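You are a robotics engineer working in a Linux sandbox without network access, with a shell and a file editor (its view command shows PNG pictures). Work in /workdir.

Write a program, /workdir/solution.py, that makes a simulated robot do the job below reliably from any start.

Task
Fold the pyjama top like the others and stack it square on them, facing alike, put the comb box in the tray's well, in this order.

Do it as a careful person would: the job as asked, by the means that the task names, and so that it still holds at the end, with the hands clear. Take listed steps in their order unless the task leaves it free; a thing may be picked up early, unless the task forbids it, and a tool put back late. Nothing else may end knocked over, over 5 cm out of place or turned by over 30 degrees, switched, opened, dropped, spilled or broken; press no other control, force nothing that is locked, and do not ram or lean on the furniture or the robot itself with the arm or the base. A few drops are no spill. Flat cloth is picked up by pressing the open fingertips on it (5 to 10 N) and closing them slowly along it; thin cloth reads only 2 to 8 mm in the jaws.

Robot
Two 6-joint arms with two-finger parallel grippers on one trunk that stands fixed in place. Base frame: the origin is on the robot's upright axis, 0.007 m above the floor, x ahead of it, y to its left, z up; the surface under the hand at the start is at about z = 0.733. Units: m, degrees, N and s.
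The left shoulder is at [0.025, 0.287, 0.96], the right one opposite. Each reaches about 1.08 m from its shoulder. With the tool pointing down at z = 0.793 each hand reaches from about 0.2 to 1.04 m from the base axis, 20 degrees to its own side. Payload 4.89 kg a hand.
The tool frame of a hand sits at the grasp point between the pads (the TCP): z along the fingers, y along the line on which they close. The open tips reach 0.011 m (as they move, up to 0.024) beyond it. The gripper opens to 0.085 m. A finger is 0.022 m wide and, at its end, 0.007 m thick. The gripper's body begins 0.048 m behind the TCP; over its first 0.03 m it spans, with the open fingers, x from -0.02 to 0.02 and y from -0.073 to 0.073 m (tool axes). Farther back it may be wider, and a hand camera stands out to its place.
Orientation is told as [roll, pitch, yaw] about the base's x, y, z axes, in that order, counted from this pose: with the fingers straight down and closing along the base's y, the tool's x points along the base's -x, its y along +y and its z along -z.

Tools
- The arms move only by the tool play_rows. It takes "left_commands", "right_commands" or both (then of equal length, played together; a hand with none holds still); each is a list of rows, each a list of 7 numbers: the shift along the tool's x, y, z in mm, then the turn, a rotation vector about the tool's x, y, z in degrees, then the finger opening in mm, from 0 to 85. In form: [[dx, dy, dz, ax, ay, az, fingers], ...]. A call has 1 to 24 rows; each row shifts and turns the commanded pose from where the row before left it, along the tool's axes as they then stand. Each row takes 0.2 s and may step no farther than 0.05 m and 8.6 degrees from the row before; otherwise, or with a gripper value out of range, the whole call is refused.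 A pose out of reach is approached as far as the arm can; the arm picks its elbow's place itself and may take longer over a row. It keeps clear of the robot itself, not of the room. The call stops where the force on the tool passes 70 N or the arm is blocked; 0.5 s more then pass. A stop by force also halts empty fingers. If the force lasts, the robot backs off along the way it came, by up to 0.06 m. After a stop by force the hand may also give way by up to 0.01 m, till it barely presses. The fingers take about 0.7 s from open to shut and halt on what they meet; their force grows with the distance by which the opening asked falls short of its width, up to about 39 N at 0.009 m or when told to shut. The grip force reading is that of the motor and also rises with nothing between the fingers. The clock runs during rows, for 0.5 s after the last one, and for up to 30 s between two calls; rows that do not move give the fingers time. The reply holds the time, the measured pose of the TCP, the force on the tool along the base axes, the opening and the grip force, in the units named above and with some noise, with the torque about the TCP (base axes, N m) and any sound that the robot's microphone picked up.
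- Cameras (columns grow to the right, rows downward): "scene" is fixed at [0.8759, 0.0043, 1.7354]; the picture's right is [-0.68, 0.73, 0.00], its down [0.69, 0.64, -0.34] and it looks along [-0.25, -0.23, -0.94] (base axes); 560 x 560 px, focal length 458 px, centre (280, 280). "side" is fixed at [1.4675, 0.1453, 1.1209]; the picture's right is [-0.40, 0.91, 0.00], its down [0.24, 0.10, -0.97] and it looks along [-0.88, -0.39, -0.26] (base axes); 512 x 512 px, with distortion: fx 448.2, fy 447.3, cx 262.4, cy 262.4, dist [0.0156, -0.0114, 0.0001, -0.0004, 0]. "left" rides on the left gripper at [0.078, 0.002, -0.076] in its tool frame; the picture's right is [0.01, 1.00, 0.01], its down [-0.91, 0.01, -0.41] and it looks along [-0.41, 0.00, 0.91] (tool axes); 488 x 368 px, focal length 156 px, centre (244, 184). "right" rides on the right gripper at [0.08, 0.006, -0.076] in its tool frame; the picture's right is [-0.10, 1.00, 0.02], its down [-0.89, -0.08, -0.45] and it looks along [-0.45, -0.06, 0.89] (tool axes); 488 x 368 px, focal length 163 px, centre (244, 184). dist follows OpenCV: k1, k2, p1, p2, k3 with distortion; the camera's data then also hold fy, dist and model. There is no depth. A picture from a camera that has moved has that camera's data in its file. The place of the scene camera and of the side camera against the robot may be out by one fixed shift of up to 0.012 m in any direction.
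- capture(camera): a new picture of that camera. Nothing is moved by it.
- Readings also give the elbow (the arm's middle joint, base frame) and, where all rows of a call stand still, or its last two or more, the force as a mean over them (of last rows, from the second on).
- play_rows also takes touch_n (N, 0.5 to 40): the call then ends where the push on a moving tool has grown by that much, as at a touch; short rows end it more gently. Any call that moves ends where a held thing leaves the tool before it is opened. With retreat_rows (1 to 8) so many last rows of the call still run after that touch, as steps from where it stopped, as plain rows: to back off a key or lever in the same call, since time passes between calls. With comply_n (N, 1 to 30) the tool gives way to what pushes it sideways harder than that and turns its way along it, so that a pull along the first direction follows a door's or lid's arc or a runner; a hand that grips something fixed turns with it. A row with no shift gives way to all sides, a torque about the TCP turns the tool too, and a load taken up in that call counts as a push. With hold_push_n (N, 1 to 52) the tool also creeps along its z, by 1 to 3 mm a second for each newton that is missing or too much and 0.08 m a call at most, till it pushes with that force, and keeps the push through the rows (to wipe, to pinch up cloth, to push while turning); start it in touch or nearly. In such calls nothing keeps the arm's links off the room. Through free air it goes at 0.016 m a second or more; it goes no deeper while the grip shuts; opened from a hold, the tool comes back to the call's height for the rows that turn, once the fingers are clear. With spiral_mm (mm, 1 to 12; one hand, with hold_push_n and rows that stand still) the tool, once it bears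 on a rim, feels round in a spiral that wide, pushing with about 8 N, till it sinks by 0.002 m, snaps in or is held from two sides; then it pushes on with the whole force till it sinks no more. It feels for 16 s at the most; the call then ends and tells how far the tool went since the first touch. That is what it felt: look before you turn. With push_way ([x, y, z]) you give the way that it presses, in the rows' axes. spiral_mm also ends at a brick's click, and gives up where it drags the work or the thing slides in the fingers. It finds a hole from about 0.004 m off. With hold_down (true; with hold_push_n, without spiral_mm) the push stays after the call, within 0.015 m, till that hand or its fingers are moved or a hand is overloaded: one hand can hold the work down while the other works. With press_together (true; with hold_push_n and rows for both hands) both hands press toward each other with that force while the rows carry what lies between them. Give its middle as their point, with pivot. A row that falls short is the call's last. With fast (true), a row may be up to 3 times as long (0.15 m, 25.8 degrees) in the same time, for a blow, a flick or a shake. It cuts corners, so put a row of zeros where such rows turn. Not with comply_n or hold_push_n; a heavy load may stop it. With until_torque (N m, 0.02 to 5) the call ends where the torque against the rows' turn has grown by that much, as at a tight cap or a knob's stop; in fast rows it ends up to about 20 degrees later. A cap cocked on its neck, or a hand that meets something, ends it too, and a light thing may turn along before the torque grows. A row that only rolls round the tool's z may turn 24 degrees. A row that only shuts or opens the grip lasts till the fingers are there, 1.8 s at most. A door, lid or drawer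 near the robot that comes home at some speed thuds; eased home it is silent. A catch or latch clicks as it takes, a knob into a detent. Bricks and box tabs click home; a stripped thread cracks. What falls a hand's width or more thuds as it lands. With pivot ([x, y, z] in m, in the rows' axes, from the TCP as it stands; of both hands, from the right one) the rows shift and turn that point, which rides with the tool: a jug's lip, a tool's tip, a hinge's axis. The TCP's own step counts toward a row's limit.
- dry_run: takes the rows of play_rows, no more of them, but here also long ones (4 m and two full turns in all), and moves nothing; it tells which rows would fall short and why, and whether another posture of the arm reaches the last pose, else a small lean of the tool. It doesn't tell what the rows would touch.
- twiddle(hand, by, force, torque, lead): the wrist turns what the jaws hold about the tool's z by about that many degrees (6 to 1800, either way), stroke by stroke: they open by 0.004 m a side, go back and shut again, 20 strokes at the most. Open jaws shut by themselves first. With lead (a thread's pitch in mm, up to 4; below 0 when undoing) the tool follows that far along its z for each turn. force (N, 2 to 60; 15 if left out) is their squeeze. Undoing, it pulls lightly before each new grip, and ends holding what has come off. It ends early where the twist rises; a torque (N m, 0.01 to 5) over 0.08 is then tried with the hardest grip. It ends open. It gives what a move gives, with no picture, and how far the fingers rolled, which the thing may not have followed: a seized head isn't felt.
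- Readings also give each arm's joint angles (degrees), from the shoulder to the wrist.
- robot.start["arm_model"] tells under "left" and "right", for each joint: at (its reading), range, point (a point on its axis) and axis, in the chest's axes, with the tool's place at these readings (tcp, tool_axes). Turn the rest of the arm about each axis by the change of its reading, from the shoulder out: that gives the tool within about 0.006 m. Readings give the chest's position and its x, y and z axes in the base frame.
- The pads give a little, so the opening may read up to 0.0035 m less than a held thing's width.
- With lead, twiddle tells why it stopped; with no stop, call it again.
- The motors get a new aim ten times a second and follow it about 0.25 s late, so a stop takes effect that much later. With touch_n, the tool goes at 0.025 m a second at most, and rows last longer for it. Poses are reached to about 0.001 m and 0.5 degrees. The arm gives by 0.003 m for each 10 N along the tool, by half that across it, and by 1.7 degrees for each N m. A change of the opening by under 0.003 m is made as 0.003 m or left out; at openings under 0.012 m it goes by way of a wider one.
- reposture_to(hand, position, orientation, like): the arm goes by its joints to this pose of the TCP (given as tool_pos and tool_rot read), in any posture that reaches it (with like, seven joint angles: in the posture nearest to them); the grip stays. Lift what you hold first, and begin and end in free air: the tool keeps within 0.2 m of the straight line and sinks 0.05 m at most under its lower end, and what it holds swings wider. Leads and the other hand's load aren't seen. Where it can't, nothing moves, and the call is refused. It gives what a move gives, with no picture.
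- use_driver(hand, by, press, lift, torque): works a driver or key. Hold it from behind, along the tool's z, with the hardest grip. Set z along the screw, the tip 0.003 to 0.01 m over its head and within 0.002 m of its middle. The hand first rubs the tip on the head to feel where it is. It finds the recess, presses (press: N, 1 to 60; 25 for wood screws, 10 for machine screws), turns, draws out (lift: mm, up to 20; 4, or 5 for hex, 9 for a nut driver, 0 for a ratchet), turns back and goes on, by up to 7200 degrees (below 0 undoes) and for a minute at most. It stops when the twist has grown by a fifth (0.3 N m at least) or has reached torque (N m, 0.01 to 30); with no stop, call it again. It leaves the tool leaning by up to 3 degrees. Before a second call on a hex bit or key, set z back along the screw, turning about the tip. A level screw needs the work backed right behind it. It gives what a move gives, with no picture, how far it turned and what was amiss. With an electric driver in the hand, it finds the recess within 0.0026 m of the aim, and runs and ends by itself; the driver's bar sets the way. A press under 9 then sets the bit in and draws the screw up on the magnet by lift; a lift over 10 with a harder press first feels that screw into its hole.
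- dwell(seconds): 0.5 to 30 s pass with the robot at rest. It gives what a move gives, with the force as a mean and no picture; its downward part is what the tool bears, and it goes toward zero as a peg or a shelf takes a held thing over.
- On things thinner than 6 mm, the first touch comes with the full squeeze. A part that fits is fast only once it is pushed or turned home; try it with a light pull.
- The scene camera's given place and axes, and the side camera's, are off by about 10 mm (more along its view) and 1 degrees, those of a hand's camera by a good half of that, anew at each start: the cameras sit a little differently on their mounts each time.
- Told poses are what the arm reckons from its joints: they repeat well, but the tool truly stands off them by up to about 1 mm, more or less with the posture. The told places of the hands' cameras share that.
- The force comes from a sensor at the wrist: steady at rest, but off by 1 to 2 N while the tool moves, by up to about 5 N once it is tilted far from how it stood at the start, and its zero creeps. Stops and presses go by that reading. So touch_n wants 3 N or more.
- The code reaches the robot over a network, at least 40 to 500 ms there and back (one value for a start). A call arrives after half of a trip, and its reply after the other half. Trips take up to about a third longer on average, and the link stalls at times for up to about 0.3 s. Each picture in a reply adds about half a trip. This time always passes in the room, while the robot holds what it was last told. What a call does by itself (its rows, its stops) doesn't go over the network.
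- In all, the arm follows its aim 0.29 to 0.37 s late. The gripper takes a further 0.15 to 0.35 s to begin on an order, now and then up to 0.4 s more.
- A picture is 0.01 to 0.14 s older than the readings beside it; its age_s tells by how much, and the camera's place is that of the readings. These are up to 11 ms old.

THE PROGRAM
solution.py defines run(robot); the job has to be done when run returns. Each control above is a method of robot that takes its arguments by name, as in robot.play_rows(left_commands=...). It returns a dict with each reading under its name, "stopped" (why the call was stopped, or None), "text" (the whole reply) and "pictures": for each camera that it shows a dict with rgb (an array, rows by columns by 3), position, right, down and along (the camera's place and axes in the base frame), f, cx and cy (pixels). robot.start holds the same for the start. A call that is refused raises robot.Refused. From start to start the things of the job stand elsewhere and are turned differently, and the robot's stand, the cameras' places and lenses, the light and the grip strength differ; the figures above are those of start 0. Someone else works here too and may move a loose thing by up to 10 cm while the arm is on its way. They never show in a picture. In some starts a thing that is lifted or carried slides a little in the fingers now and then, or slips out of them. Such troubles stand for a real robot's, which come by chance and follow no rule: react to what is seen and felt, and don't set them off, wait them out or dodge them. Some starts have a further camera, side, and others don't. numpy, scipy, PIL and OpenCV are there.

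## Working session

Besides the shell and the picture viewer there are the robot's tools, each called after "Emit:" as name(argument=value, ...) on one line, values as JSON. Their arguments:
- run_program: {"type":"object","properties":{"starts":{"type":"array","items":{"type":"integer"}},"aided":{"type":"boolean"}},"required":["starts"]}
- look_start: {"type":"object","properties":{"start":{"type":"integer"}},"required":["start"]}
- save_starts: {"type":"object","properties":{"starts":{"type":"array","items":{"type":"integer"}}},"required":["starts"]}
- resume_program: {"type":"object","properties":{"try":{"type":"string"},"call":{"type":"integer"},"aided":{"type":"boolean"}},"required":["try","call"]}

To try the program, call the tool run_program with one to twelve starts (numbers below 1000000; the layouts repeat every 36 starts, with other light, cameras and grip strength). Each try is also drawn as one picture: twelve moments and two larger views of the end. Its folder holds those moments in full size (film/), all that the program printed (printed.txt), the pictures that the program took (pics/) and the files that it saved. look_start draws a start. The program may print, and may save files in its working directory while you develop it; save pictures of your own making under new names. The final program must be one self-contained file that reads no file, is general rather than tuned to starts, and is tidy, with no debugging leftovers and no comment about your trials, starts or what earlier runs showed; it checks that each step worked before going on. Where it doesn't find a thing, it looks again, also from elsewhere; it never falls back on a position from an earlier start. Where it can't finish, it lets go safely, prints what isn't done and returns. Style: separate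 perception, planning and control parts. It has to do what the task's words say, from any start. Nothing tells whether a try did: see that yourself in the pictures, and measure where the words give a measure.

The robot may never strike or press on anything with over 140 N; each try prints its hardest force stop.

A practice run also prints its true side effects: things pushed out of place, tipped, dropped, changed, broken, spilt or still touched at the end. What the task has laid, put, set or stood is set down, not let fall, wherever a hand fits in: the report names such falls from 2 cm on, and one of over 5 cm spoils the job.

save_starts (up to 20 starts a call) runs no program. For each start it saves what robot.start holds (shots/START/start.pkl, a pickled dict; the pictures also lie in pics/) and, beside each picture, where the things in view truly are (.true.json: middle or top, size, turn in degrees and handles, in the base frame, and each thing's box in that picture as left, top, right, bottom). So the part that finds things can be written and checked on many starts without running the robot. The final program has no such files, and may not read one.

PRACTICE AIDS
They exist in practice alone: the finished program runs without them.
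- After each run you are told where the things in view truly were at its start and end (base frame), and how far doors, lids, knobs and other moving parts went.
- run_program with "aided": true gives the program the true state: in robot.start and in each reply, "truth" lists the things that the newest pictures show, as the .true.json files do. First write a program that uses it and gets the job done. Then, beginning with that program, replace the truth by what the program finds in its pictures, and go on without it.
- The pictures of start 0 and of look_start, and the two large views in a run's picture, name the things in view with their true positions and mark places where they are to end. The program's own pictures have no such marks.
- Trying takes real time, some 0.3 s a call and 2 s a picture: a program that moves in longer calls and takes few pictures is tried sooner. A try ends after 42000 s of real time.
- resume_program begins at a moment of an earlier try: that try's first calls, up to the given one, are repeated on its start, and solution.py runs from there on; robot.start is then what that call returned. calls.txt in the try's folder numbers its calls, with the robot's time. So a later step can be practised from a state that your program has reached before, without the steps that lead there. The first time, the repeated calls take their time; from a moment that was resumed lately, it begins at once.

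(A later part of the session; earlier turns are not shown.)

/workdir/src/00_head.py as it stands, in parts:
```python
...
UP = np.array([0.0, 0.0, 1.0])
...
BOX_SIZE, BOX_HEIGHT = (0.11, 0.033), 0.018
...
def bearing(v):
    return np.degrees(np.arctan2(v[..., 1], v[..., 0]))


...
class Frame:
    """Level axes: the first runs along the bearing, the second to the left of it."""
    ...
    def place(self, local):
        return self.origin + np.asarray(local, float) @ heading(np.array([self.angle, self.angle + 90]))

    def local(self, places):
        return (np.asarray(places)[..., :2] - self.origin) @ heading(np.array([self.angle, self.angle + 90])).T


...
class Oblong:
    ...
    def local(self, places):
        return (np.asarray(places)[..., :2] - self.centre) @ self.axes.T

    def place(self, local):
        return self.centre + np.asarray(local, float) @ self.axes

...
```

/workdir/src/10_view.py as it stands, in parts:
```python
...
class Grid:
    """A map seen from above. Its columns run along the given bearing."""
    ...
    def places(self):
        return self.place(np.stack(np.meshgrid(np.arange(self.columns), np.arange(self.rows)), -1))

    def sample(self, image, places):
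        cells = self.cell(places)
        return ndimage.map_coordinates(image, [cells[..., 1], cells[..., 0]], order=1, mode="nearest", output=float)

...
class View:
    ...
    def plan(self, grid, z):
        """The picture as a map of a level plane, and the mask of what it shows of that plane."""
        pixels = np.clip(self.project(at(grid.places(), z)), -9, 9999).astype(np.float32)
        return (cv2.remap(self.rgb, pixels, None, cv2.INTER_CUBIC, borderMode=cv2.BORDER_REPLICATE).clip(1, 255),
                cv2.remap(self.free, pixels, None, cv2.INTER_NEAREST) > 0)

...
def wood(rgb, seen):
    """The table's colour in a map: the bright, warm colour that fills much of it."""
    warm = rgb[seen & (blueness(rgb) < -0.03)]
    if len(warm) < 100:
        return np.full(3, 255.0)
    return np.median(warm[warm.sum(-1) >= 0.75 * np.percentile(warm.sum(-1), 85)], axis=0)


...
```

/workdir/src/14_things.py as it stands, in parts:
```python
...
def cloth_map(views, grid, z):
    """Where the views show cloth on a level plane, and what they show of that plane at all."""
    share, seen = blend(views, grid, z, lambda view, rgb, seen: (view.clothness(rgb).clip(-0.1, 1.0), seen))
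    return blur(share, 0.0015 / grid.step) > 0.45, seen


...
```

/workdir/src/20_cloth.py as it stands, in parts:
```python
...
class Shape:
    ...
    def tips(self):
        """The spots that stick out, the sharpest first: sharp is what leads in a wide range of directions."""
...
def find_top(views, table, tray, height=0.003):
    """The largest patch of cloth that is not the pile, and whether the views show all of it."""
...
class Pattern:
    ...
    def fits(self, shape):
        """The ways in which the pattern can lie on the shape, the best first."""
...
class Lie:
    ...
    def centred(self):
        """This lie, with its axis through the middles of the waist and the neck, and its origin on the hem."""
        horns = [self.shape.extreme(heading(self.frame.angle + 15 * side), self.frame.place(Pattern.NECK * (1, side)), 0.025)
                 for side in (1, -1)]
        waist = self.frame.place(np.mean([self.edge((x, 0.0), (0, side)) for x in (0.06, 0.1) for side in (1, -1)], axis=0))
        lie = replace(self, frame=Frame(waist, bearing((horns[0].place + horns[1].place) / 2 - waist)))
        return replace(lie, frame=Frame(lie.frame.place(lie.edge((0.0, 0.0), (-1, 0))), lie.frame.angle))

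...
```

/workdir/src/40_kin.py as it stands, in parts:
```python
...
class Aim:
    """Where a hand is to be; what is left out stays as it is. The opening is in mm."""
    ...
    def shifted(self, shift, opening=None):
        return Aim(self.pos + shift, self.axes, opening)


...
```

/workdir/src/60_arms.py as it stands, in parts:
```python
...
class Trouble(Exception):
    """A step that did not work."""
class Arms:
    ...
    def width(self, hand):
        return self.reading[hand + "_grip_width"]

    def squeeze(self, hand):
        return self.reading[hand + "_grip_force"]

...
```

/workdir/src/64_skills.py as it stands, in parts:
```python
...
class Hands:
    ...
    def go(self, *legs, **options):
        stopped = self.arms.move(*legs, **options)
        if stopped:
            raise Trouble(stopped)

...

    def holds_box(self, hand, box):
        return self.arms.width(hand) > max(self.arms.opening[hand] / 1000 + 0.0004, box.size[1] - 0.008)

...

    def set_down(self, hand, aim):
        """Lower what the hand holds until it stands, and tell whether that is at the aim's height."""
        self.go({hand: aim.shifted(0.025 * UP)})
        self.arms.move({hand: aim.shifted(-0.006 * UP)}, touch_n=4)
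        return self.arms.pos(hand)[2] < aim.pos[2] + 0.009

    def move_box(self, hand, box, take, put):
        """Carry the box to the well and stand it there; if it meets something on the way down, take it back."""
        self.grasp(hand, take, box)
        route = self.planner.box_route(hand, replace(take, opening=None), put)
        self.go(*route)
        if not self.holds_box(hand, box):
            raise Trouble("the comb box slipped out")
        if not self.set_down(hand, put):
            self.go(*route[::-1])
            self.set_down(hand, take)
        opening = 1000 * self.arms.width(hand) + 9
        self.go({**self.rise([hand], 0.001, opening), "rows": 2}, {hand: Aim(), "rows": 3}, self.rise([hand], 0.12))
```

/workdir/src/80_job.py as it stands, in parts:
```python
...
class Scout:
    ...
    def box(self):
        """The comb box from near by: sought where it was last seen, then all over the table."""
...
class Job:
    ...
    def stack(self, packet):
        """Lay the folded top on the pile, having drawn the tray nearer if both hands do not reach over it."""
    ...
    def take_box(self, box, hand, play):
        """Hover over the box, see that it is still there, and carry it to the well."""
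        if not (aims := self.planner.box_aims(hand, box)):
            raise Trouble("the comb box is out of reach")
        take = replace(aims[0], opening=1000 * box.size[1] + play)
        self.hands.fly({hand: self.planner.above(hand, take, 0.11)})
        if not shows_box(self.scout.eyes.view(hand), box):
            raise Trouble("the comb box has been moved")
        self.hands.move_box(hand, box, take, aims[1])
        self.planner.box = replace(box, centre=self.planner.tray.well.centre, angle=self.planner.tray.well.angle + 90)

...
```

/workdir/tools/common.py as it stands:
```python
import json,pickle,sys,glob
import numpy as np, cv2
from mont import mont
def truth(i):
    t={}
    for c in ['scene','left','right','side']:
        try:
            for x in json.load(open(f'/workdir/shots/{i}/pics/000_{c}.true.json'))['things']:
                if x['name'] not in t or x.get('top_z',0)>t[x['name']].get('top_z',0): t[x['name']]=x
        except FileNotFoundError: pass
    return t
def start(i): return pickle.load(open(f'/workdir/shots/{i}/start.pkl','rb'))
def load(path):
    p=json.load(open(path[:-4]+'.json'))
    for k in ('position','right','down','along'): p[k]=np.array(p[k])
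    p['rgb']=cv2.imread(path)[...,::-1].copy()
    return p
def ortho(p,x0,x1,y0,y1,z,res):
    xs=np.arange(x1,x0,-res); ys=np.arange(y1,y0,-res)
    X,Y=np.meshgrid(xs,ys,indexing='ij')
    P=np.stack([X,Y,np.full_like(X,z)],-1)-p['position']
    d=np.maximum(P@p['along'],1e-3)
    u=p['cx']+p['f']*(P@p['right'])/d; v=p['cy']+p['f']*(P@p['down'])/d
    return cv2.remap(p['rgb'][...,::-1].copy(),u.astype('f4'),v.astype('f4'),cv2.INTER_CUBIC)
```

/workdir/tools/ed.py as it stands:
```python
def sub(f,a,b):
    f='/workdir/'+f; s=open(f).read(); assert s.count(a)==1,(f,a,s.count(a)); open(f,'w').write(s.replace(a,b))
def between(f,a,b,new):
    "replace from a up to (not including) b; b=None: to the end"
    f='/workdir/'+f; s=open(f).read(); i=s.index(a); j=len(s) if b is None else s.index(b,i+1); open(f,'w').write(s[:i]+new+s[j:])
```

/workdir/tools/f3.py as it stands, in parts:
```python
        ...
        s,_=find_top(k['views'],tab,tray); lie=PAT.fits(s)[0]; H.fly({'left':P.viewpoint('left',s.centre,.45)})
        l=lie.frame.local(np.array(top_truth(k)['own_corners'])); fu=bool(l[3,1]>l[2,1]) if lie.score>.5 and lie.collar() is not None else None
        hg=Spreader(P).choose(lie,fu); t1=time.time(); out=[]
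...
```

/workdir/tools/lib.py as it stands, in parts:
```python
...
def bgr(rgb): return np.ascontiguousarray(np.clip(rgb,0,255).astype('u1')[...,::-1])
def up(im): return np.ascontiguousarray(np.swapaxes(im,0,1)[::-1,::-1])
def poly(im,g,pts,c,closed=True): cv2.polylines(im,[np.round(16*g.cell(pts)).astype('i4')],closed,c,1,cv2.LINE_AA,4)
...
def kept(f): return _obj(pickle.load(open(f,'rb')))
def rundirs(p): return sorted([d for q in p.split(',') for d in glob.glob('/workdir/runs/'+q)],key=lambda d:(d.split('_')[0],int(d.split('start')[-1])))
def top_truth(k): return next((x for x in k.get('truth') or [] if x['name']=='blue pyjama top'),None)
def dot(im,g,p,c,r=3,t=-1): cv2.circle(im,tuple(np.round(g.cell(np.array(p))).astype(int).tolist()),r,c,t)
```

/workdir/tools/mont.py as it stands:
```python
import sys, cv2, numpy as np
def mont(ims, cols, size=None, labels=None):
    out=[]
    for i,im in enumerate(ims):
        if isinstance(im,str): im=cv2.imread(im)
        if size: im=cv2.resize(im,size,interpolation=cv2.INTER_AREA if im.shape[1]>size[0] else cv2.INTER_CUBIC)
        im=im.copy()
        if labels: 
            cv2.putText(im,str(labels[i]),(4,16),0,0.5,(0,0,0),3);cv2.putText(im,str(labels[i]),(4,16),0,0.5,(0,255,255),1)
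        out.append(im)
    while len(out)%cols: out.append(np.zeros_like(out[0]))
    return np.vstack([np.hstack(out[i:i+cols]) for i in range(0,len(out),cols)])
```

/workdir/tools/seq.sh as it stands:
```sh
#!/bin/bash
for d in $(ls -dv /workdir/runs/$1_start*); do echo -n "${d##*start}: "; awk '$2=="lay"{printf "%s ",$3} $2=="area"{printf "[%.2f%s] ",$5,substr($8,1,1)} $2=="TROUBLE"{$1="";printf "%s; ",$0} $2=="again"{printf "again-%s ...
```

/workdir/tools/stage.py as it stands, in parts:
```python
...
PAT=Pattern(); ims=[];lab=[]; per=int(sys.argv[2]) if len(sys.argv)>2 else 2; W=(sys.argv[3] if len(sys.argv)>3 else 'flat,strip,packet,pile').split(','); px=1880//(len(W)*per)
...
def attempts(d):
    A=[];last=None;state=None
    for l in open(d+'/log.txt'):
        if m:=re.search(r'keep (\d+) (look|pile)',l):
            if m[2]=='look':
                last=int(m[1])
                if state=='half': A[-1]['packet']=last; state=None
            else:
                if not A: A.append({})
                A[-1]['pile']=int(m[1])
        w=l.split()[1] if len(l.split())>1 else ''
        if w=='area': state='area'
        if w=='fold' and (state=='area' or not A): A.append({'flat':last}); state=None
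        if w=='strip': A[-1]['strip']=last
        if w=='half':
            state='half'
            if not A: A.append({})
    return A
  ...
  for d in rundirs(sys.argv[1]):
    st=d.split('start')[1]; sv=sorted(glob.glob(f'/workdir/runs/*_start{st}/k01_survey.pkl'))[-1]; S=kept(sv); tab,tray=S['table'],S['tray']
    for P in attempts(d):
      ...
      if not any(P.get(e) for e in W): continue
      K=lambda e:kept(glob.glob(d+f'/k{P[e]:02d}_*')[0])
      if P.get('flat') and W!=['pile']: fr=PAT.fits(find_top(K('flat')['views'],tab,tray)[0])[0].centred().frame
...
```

View /workdir/view/a.png

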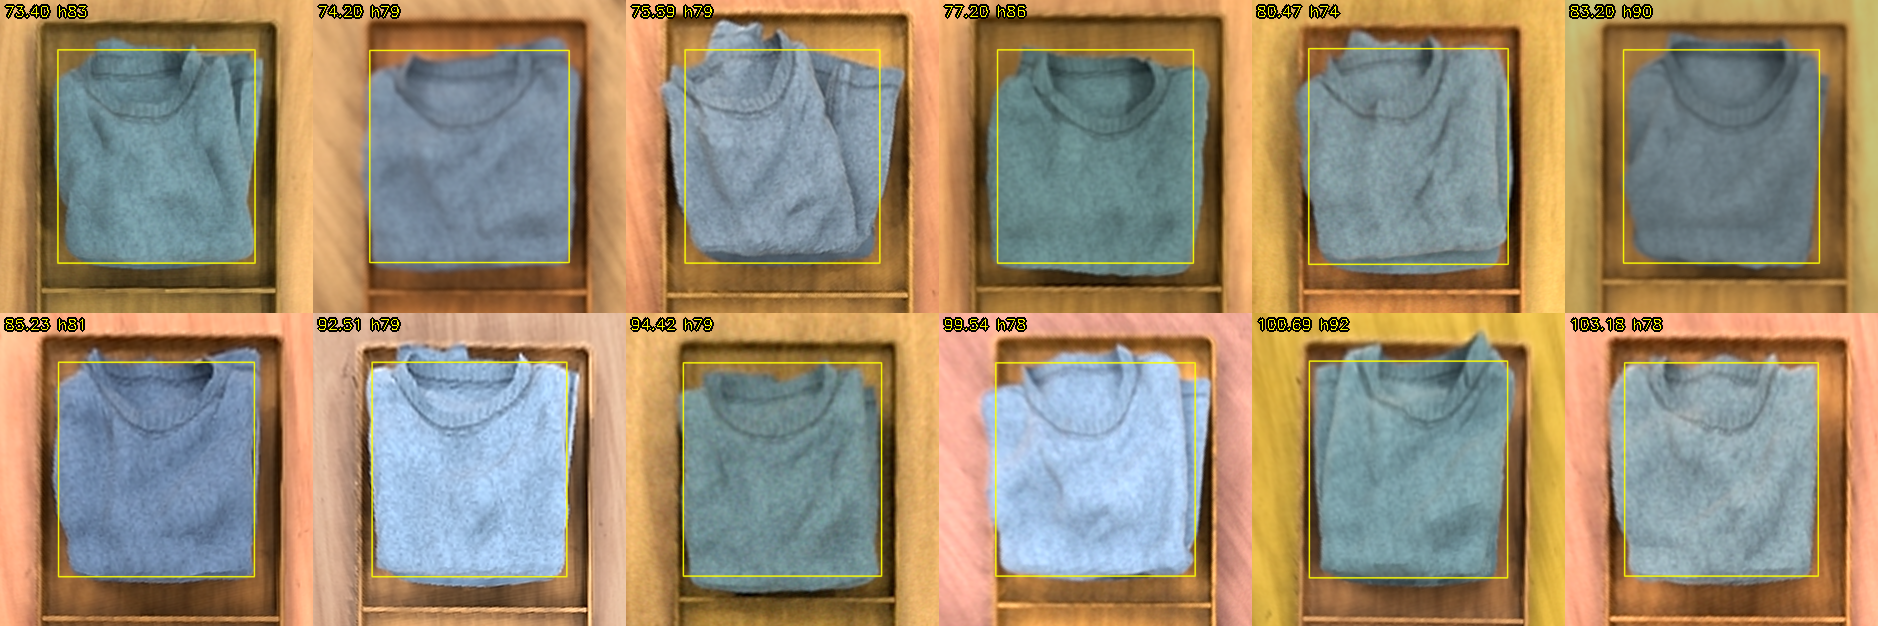

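```bash
cd /workdir/tools && python3 - <<'E'
from ed import *
between('src/64_skills.py','    def holds_box(','    def set_down(','''    def holds_box(self, hand):
        return self.arms.width(hand) > self.arms.opening[hand] / 1000 + 0.0002 and self.arms.squeeze(hand) > 3.5

    def grasp(self, hand, aim):
        """Come down round the box, and close a little further each time until the fingers just have it: it is a light carton."""
        self.go({hand: aim.shifted(0.02 * UP, aim.opening)})
        self.go({hand: aim}, touch_n=8)
        for opening in 1000 * BOX_SIZE[1] + np.arange(4, -10, -1.5):
            self.go({hand: Aim(opening=opening + 5)}, {hand: Aim()}, {hand: Aim(opening=opening)}, {hand: Aim(), "rows": 3})
            if self.holds_box(hand) and self.arms.squeeze(hand) > 6:
                return
        raise Trouble("the fingers missed the comb box")

''')
sub('src/64_skills.py','self.grasp(hand, take, box)','self.grasp(hand, take)')
sub('src/64_skills.py','if not self.holds_box(hand, box):','if not self.holds_box(hand):')
sub('src/64_skills.py','def move_box(self, hand, box, take, put)','def move_box(self, hand, take, put)')
sub('src/80_job.py','move_box(hand, box, take','move_box(hand, take')
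sub('src/80_job.py','1000 * box.size[1] + play','1000 * BOX_SIZE[1] + play')
E
cat > h1.py <<'E'
import sys; R=sys.argv[1]; sys.argv=sys.argv[:2]
from stage import *
for d in rundirs(R):
    st=d.split('start')[1]; S=kept(d+'/k01_survey.pkl'); tab,tray=S['table'],S['tray']; L=open(d+'/log.txt').read()
    for P in attempts(d):
        if 'packet' not in P: continue
        K=lambda e:kept(glob.glob(d+f'/k{P[e]:02d}_*')[0])
        fr=PAT.fits(find_top(K('flat')['views'],tab,tray)[0])[0].centred().frame; a,b=top_truth(K('strip')),top_truth(K('packet'))
        seg=L[L.index(f"keep {P['strip']} look"):L.index(f"keep {P['packet']} look")]; dr=float(re.search(r"drag': ([\d.]+)",seg)[1])
        fr=Frame(fr.origin,fr.angle+180); loc=lambda p:(1000*fr.local(np.array(p)))
        rows=re.findall(r"l:(\[.*?\])(\[.*?\]) F.*?w([\d.]+) .*?r:(\[.*?\])(\[.*?\]) F.*?w([\d.]+)",seg); o=''
        i=[j for j,r in enumerate(rows) if float(r[2])<.012 and float(r[5])<.012]
        for r in(rows[i[0]],rows[i[-1]]):
            for p,q,w in(r[:3],r[3:]):
                ax=Rotation.from_euler("xyz",eval(q),degrees=True).as_matrix()*[-1,1,-1]; z=Frame(0,fr.angle).local(ax[:,2])
                o+=f" {np.degrees(np.arctan2(z[1],-ax[2,2])):3.0f}"+(f"/{np.degrees(np.arctan2(z[0],-ax[2,2])):2.0f}" if r is rows[i[-1]] else '')+f" w{1000*float(w):.1f}"
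            o+=' |'
        h0,h1=(loc(t['own_corners'][:2]).mean(0) for t in(a,b))
        print(f"{st:>3}.{P['packet']} drag{dr:.2f} neck {loc(a['neck'])[1]:3.0f}->{loc(b['neck'])[1]:3.0f} x{loc(b['neck'])[0]+1000*dr:4.0f} hem dy{(h1-h0)[1]:4.0f} dx{(h1-h0)[0]+1000*dr:4.0f} |{o}",'again' if 'again' in seg else '')
E
python3 h1.py '024_*'
```

```text
 73.15 drag0.16 neck   2->  6 x -19 hem dy -38 dx   1 |   0 w1.6   9 w3.5 |   0/-13 w0.0  20/-9 w3.2 | 
 73.33 drag0.16 neck   5->  9 x -24 hem dy -19 dx  -1 |  -0 w2.9  10 w2.9 |   1/-17 w2.9  20/-10 w2.9 | 
 74.13 drag0.16 neck  -9-> -0 x  10 hem dy   3 dx   1 |   0 w5.5  46 w2.9 |   6/-6 w5.3  47/-25 w2.9 | 
 75.14 drag0.16 neck   6->  7 x -24 hem dy -16 dx   5 |   0 w5.1   9 w2.4 |   3/-6 w2.0  28/-1 w2.0 | 
 75.35 drag0.16 neck   5->  9 x -37 hem dy -18 dx   2 |  -0 w4.4   9 w3.7 |   1/-10 w2.0  27/-0 w3.7 | 
 75.52 drag0.16 neck  11-> 20 x -28 hem dy -18 dx   3 |   0 w3.1   9 w4.4 |   1/-9 w3.1  27/ 4 w4.1 | 
 77.13 drag0.15 neck   3->  8 x   8 hem dy  23 dx  -6 |  -0 w2.7   9 w3.7 |  -2/-13 w2.7  17/-3 w3.7 | again
 80.26 drag0.16 neck  -0->-41 x -80 hem dy -48 dx   0 |   0 w2.1   9 w2.7 |   0/-21 w0.0  25/-4 w2.7 | 
 80.43 drag0.16 neck  -2->  3 x -33 hem dy -26 dx  -6 |  -0 w2.4   9 w2.7 |   0/-25 w2.4  24/-3 w2.7 | 
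 83.13 drag0.16 neck   7-> 11 x   2 hem dy  -5 dx  10 |   0 w5.5   9 w4.4 |  -2/-13 w2.9  19/ 0 w3.6 | 
 85.16 drag0.16 neck  -3->  2 x   1 hem dy -12 dx  -1 |   0 w4.8   9 w3.5 |  -0/-25 w2.6  27/-5 w3.5 | 
 92.15 drag0.16 neck  -8-> -3 x -19 hem dy -23 dx   4 |   0 w3.2   9 w4.4 |  -0/-25 w3.2  23/-13 w4.0 | 
 92.32 drag0.16 neck   4-> 12 x  15 hem dy -16 dx  -1 |  -0 w6.0  18 w3.2 |   0/-25 w4.0  35/-6 w3.2 | 
 92.47 drag0.16 neck  -0->  3 x  -7 hem dy -14 dx  -1 |   0 w6.4  18 w5.6 |   0/-25 w3.2  36/-7 w5.2 | 
 94.14 drag0.16 neck  -1->  4 x  -2 hem dy   2 dx  -2 |   0 w3.6   9 w3.2 |   1/-6 w3.6  25/ 1 w2.8 | 
 94.35 drag0.16 neck  -1->  5 x  13 hem dy  -6 dx  -5 |   0 w5.2   9 w4.8 |   0/-5 w5.2  26/ 5 w4.3 | 
 99.29 drag0.16 neck  -6-> -4 x -28 hem dy  -6 dx  -6 |   0 w2.3  18 w3.0 |   5/-10 w2.3  44/-5 w3.0 | 
 99.47 drag0.16 neck   1->  2 x -21 hem dy -26 dx  -5 |  -0 w4.6  19 w6.1 |   6/-6 w1.9  47/-2 w3.4 | 
100.26 drag0.16 neck   1-> 20 x   6 hem dy  -9 dx   2 |  -0 w5.3  18 w3.2 |   0/-25 w3.2  40/-0 w3.5 | 
100.50 drag0.16 neck  -0->  3 x   7 hem dy  13 dx   1 |   0 w3.2  18 w1.5 |  -0/-25 w3.2  41/-6 w1.5 | 
100.65 drag0.16 neck   3->  1 x   2 hem dy  14 dx  -6 |   0 w5.5  18 w3.5 |  -0/-25 w5.5  33/-14 w3.5 | again
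103.14 drag0.16 neck  -3-> -0 x   9 hem dy   9 dx  -3 |   0 w4.4  46 w2.8 |   0/-25 w2.8  50/-23 w2.8 | 
```

```bash
cd /workdir/tools; cat > h2.py <<'E'
from lib import *
import lib
lib.DBG=lambda *a,**k:None
ims=[];lab=[]
for d in rundirs(sys.argv[1]):
    S=kept(d+'/k01_survey.pkl'); tab=S['table']
    for f in sorted(glob.glob(d+'/k*_mid.pkl')):
        k=kept(f); s=k['stroke']; end=Frame(np.mean([a.tips[:2] for a in s.legs[-1].values()],0),bearing(s.off)); g=Grid(end.place((-.04,0)),(.22,.3),.0016,end.angle)
        im=np.zeros((g.rows,g.columns,3),'u1'); o=[]
        for v,side in zip(k['views'],(1,-1)):
            m=side*end.local(g.places())[...,1]>0; rgb,seen=v.plan(g,tab.z+.005); im[m]=bgr(rgb*175/v.wood[1]*(.6+.4*seen[...,None]))[m]
            c,seen=cloth_map([v],g,tab.z+.005)
            lines=np.stack(np.meshgrid(np.arange(-.06,-.009,.01),side*np.arange(.03,.14,.001),indexing='ij'),-1)
            e=lines[np.arange(len(lines)),np.argmax(g.sample(c*1.,end.place(lines))<.5,axis=1)]; o.append(e)
        for e in np.vstack(o): dot(im,g,end.place(e),(0,0,255),1)
        t=top_truth(k); print(d[-2:],[np.median(e[:,1]).round(3) for e in o],np.mean([np.median(e[:,1]) for e in o]).round(3),end.local(np.array(t['own_corners'][:2])).mean(0),end.local(np.array(t['neck'])))
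        ims.append(up(im)); lab.append(d[-2:])
cv2.imwrite('../view/a.png',mont(ims,10,None,lab))
E
python3 h2.py '019_*'
```

```text
t0 [np.float64(0.081), np.float64(-0.078)] 0.002 [0.014 0.002] [-0.233  0.004]
t2 [np.float64(0.073), np.float64(-0.09)] -0.009 [ 0.021 -0.016] [-0.237  0.012]
t5 [np.float64(0.1), np.float64(-0.063)] 0.019 [0.013 0.018] [-0.237  0.   ]
t6 [np.float64(0.07), np.float64(-0.032)] 0.019 [ 0.007 -0.019] [-0.234 -0.002]
t9 [np.float64(0.058), np.float64(-0.114)] -0.028 [ 0.021 -0.034] [-0.239  0.011]
17 [np.float64(0.039), np.float64(-0.111)] -0.036 [ 0.025 -0.037] [-0.227  0.007]
21 [np.float64(0.081), np.float64(-0.076)] 0.003 [0.014 0.004] [-0.241  0.004]
22 [np.float64(0.097), np.float64(-0.052)] 0.022 [0.    0.023] [-0.234  0.009]
26 [np.float64(0.053), np.float64(-0.105)] -0.026 [ 0.017 -0.03 ] [-0.243  0.007]
```

View /workdir/view/a.png

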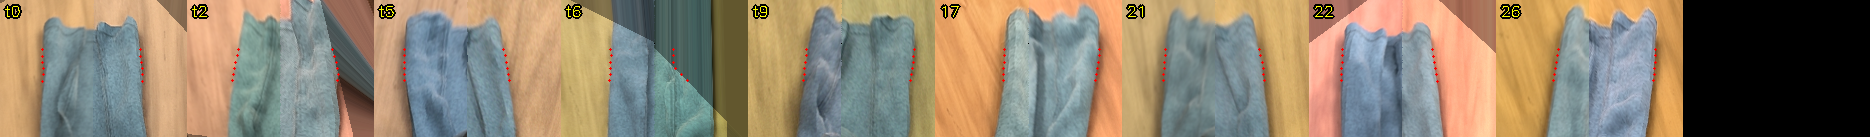

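```bash
cd /workdir/tools && python3 - <<'E'
from lib import *
import lib
ims=[];lab=[]
for d in rundirs('019_*'):
    tab=kept(d+'/k01_survey.pkl')['table']
    for f in sorted(glob.glob(d+'/k*_mid.pkl')):
        k=kept(f); s=k['stroke']; end=Frame(np.mean([a.tips[:2] for a in s.legs[-1].values()],0),bearing(s.off)); n=int(f.split('/k')[-1][:2]); k2=kept(glob.glob(d+f'/k{n+1:02d}_*')[0])
        print(d[-2:],*[(1000*end.local(np.array(top_truth(q)['own_corners'][:2])).mean(0)).round() for q in(k,k2)],(1000*end.local(np.array(top_truth(k2)['neck']))).round())
        g=Grid(end.place((-.07,0)),.26,.26/188,end.angle); v=k2['views'][-1]; im=bgr(v.plan(g,tab.z+.016)[0]*175/v.wood[1]); poly(im,g,end.place([(-.2,0),(.05,0)]),(0,255,255))
        for a in s.legs[-1].values(): dot(im,g,a.tips,(0,0,255))
        ims.append(cv2.resize(up(im),(188,188))); lab.append(d[-2:])
cv2.imwrite('../view/a.png',mont(ims,10,None,lab))
E
```

```text
t0 [14.  2.] [13.  3.] [-8.  5.]
t2 [ 21. -16.] [ 25. -15.] [13. 15.]
t5 [13. 18.] [13. 21.] [-15.   2.]
t6 [  7. -19.] [ 12. -13.] [34. -6.]
t9 [ 21. -34.] [ 22. -33.] [-15.  11.]
17 [ 25. -37.] [ 25. -34.] [10.  9.]
21 [14.  4.] [13.  6.] [15.  9.]
22 [ 0. 23.] [ 3. 23.] [31.  7.]
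26 [ 17. -30.] [ 17. -30.] [17. 11.]
```

View /workdir/view/a.png

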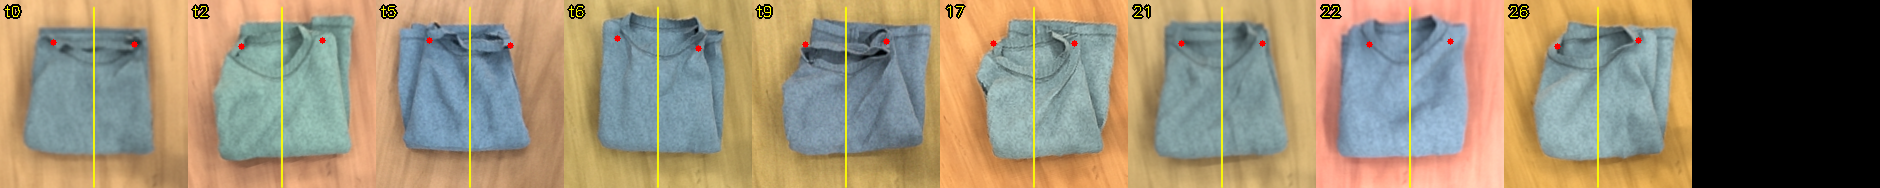

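```bash
cd /workdir/runs && for d in 024_*; do echo "== $d"; grep -E "flaws|askew" $d/log.txt | sed "s/^ *[0-9]* *//; s/array//g; s/[{}(),']//g; s/\(aside: -\?0\.[0-9][0-9][0-9]\)[0-9]*/\1/" | tr -s ' '; done; cd ../tools; ./seq.sh 024
```

```text
== 024_start100
size: [0.18 0.164] flaws: [1.47 1.06 0.58 0.45 0.36] aside: 0.009
size: [0.183 0.155] flaws: [1.23 0.7 0.73 0.15 0.19] aside: 0.003
size: [0.183 0.153] flaws: [0.7 0.64 0.78 0.6 0.31] aside: -0.012
size: [0.182 0.154] flaws: [0.79 0.52 0.79 0.6 0.29] aside: -0.012
size: [0.202 0.164] flaws: [1.1 0.48 0.4 0.3 0.25] aside: -0.006
askew 0.4588 [ 0.001 -0.001] -2.2453
== 024_start103
size: [0.184 0.165] flaws: [0.28 0.69 0.27 0.3 0.24] aside: -0.006
size: [0.185 0.164] flaws: [0.26 0.67 0.25 0.3 0.24] aside: -0.006
size: [0.189 0.174] flaws: [0.31 0.55 0.33 0.6 0.26] aside: -0.012
askew 0.5035 [-0.002 0.006] 1.7357
== 024_start73
size: [0.17 0.162] flaws: [0.71 0.42 0.94 0.3 0.08] aside: 0.006
size: [0.17 0.162] flaws: [0.59 0.42 0.91 0.3 0.08] aside: 0.006
size: [0.188 0.17 ] flaws: [0.54 0.71 0.07 0.3 0.29] aside: 0.006
askew 0.1811 [-0.001 0.002] -0.784
== 024_start74
size: [0.186 0.172] flaws: [0.58 0.53 0.19 0.15 0.2 ] aside: 0.003
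size: [0.186 0.171] flaws: [0.57 0.56 0.14 0.15 0.18] aside: 0.003
size: [0.18 0.179] flaws: [1.24 0.49 0.39 0.3 0.23] aside: 0.006
askew 0.261 [-0.005 -0.001] -1.1999
== 024_start75
size: [0.169 0.168] flaws: [0.39 0.48 0.96 0.6 0.06] aside: 0.012
size: [0.176 0.174] flaws: [0.38 1. 0.64 1.34 0.24] aside: -0.028
size: [0.169 0.163] flaws: [0.71 0.96 0.97 0.89 0.28] aside: 0.018
size: [0.17 0.164] flaws: [0.56 0.94 0.9 0.74 0.63] aside: 0.015
size: [0.195 0.188] flaws: [0.92 0.98 0.91 1.79 0.29] aside: 0.037
askew 0.6262 [0.005 0.001] -1.4692
== 024_start77
size: [0.185 0.173] flaws: [0.3 0.66 0.25 0. 0.17] aside: 0.0
size: [0.185 0.173] flaws: [0.32 0.65 0.24 0.45 0.18] aside: -0.009
size: [0.185 0.183] flaws: [0.34 0.73 0.65 0.15 0.2 ] aside: -0.003
askew 0.5207 [-0.008 -0. ] -2.8823
== 024_start80
size: [0.171 0.169] flaws: [0.35 0.47 0.96 0.3 0.14] aside: 0.006
size: [0.172 0.169] flaws: [0.38 0.49 0.92 0.3 0.14] aside: 0.006
size: [0.198 0.181] flaws: [0.92 0.84 0.42 0.6 0.2 ] aside: 0.012
askew 0.5733 [-0.002 0.001] 4.5727
== 024_start83
size: [0.181 0.154] flaws: [0.38 0.52 0.61 0.89 0.31] aside: 0.018
size: [0.181 0.154] flaws: [0.36 0.52 0.66 0.89 0.16] aside: 0.018
size: [0.193 0.163] flaws: [0.3 0.83 0.27 0.15 0.23] aside: -0.003
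askew 0.5147 [ 0.003 -0.001] -3.6904
== 024_start85
size: [0.183 0.167] flaws: [0.45 0.6 0.46 0.45 0.31] aside: -0.009
size: [0.182 0.166] flaws: [0.43 0.6 0.39 0.3 0.24] aside: -0.006
size: [0.189 0.172] flaws: [0.86 0.51 0.15 0. 0.28] aside: 0.0
askew 0.1604 [-0.001 -0.001] -0.2011
== 024_start92
size: [0.171 0.157] flaws: [0.62 0.48 0.92 0.74 0.26] aside: -0.015
size: [0.192 0.158] flaws: [0.75 1.09 0.43 1.19 0.35] aside: 0.024
size: [0.183 0.158] flaws: [0.66 0.47 0.46 0.3 0.27] aside: 0.006
size: [0.182 0.158] flaws: [0.68 0.46 0.47 0.15 0.28] aside: 0.003
size: [0.199 0.165] flaws: [0.53 0.63 0.36 0. 0.15] aside: 0.0
askew 0.3324 [0.001 0.001] 0.5549
== 024_start94
size: [0.183 0.15 ] flaws: [0.56 0.49 0.97 0.6 0.28] aside: -0.012
size: [0.192 0.157] flaws: [0.71 0.79 0.65 0.45 0.36] aside: 0.009
size: [0.192 0.155] flaws: [0.76 0.79 0.73 0.45 0.3 ] aside: 0.009
size: [0.188 0.168] flaws: [0.58 0.5 0.14 0.45 0.27] aside: 0.009
askew 0.5276 [-0.011 0.001] -0.159
== 024_start99
size: [0.171 0.171] flaws: [1.31 0.38 0.88 0.74 0.16] aside: 0.015
size: [0.171 0.171] flaws: [0.98 0.81 0.86 0.15 0.98] aside: -0.003
size: [0.173 0.172] flaws: [0.88 0.86 0.78 0.6 0.62] aside: -0.012
size: [0.192 0.184] flaws: [0.43 1.05 0.53 0.3 0.3 ] aside: 0.006
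askew 0.3855 [ 0.003 -0.001] -0.045
73: [0.20N] rope [0.26N] tips [0.79N] hem [1.09F] last [1.09F] f f f f H  TROUBLE stopped in row 20 (left hand): the held thing left the tool; the commanded pose is now the measured one; [0.36N] rope [0.26N] tips [0.31N] tips [0.36N] tips [0.66F] side [0.60T] shoulders [0.98F] side [0.58F] last [1.25F] f f f f H T  TROUBLE stopped in row 5 (right hand): the held thing left the tool; the commanded pose is now the measured one; 
74: [0.20N] rope [0.38N] sleeves [0.66F] last [1.04F] f f f f H T 
75: [0.20N] rope [0.27N] tips [0.86N] hem [1.33F] last [1.24F] f f f f H  TROUBLE the top is badly folded: its size is wrong; [0.34N] again-left rope [0.32N] rope [0.28N] tips [0.65T] side [0.86F] sleeves [0.81F] tips [0.68F] last [0.83F] sleeves [0.80F] last [0.92F] f f f f H  TROUBLE the top is badly folded: its collar is off the middle; [0.34N] rope [0.25N] tips [0.46N] hem [0.88T] side  TROUBLE the cloth slipped out; [0.29N] rope [0.29N] tips [0.62F] last [0.97F] f f f f H T 
77: [0.24N] rope [0.26N] tips [0.62F] last [1.13F] f f f f H again-left T  TROUBLE the fingers missed the comb box; 
80: [0.22N] rope [0.27N] tips [0.46N] hem [0.53N] tips [0.31N] tips [0.53N] hem [0.63F] tips [0.54N] sleeves [0.84N] hem [0.83T] shoulders [0.99F] side [0.89F] last [1.13F] f f f f H  TROUBLE the cloth slipped out; [0.31N] rope [0.29N] tips [0.65T] shoulders [0.81F] side [0.85F] sleeves [0.81F] tips [0.78N] hem [0.97F] last [1.16F] f f f f H T 
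83: [0.17N] rope [0.27N] tips [0.73F] last [1.18F] f f f f H T 
85: [0.20N] rope [0.29N] tips [0.42N] side [1.05F] hem [1.26F] last [1.24F] f f f f H T 
92: [0.22N] rope [0.37N] sleeves [0.64T] again-right  TROUBLE the right hand caught no cloth; [0.59F] last [0.90F] f f f f H  TROUBLE the top is badly folded: its size is wrong; [0.30N] again-left rope [0.30N] again-left tips [0.44N] tips [0.28N] rope [0.32N] tips [0.31N] tips [0.65N] hem [1.13F] last [1.12F] f f f f H  TROUBLE the top is badly folded: its collar is off the middle; [0.32N] rope [0.26N] tips [0.42N] side [1.03F] hem [1.05F] last [1.18F] f f f f H T 
94: [0.19N] rope [0.31N] tips [0.88N] hem [1.20F] last [1.19F] f f f f H  TROUBLE the top is badly folded: its size is wrong; [0.34N] rope [0.24N] tips [0.38N] hem [0.30N] tips [0.32N] tips [1.01F] side [0.61F] hem [0.51F] side [0.87F] sleeves [1.13F] last [1.13F] f f f f H T 
99: [0.23N] rope [0.51N] sleeves [0.87N] hem [0.91T] shoulders [1.01F] side [0.59F] tips [0.59T] shoulders [0.70F] side [0.78F] last [0.80F] tips [0.81N] hem [1.06F] last [1.21F] f f f f H  TROUBLE the top is badly folded: a part sticks out; [0.34N] rope [0.28N] tips [0.41N] tips [0.38N] tips [0.47N] side [0.44N] tips [0.57T] shoulders [0.94F] last [1.13F] f f f f H T 
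100: [0.19N] rope [0.33N] tips [0.34N] tips [0.71N] hem [1.11F] last [1.01F] f f f f  TROUBLE the top's sides are not straight; [0.37N] rope [0.32N] tips [0.65F] last [0.94F] f f again-left f f H  TROUBLE the top is badly folded: a part sticks out; [0.33N] again-left rope [0.28N] tips [0.35N] tips [0.35N] tips [0.31N] rope [0.25N] tips [0.53N] sleeves [0.78N] hem [1.05T]  TROUBLE a pose was out of reach; [0.30N] again-right  TROUBLE the right hand caught no cloth; [0.30N] again-left tips [0.83F] side [0.78F] last [1.00F] f f f f H  TROUBLE the top is badly folded: a part sticks out; [0.32N] again-left rope [0.24N] rope [0.36N] tips [0.54N] sleeves [0.77N] hem [1.08F] last [1.05F] f f f f H again-left T 
103: [0.20N] rope [0.30N] tips [0.73N] hem [1.22F] last [1.24F] f f f f H T 
```

```bash
cd /workdir/tools && cat > st3.py <<'E'
# st3.py run:flat,... side-fold steps
import sys; A=sys.argv[1].split(','); sys.argv=sys.argv[:2]
from stage import *
px=188
for a in A:
    r,n=a.split(':'); n=int(n); d='/workdir/runs/'+r.replace('_','_start'); S=kept(d+'/k01_survey.pkl'); tab,tray=S['table'],S['tray']; L=open(d+'/log.txt').read()
    seg=L[L.index(f"keep {n} look"):]; seg=seg[:seg.index(' strip ')]; K=lambda n:kept(glob.glob(d+f'/k{n:02d}_*')[0])
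    fr=PAT.fits(find_top(K(n)['views'],tab,tray)[0])[0].centred().frame; ev=[]
    for m in re.finditer(r"keep (\d+) look| fold \['(\w)\w+'\] \[(.*?)\] \[(.*?)\]",seg):
        if m[1]: ev.append([int(m[1])])
        else: ev[-1]+=[m[2],np.array([m[3].split(),m[4].split()],float)]
    for e in ev[:4]+ev[-1:]:
        v=K(e[0])['views'][-1]; g=Grid(fr.place((.2,0)),.44,.44/px,fr.angle+180); im=bgr(v.plan(g,tab.z+.005)[0]*175/v.wood[1])
        if len(e)>1: poly(im,g,fr.place(e[2]),(0,0,255),False)
        for c in top_truth(K(e[0]))['own_corners'][2:] if top_truth(K(e[0])) else []: dot(im,g,c,(0,255,255),2)
        ims.append(cv2.resize(up(im),(px,px))); lab.append(f"{r[4:]}.{e[0]} {e[1] if len(e)>1 else ''}")
cv2.imwrite('../view/a.png',mont(ims,10,None,lab))
E
python3 st3.py 024_100:9,024_100:20,024_100:44,024_92:9,024_92:26,024_75:46,024_80:19,024_103:8
```

```text
(no output)
```

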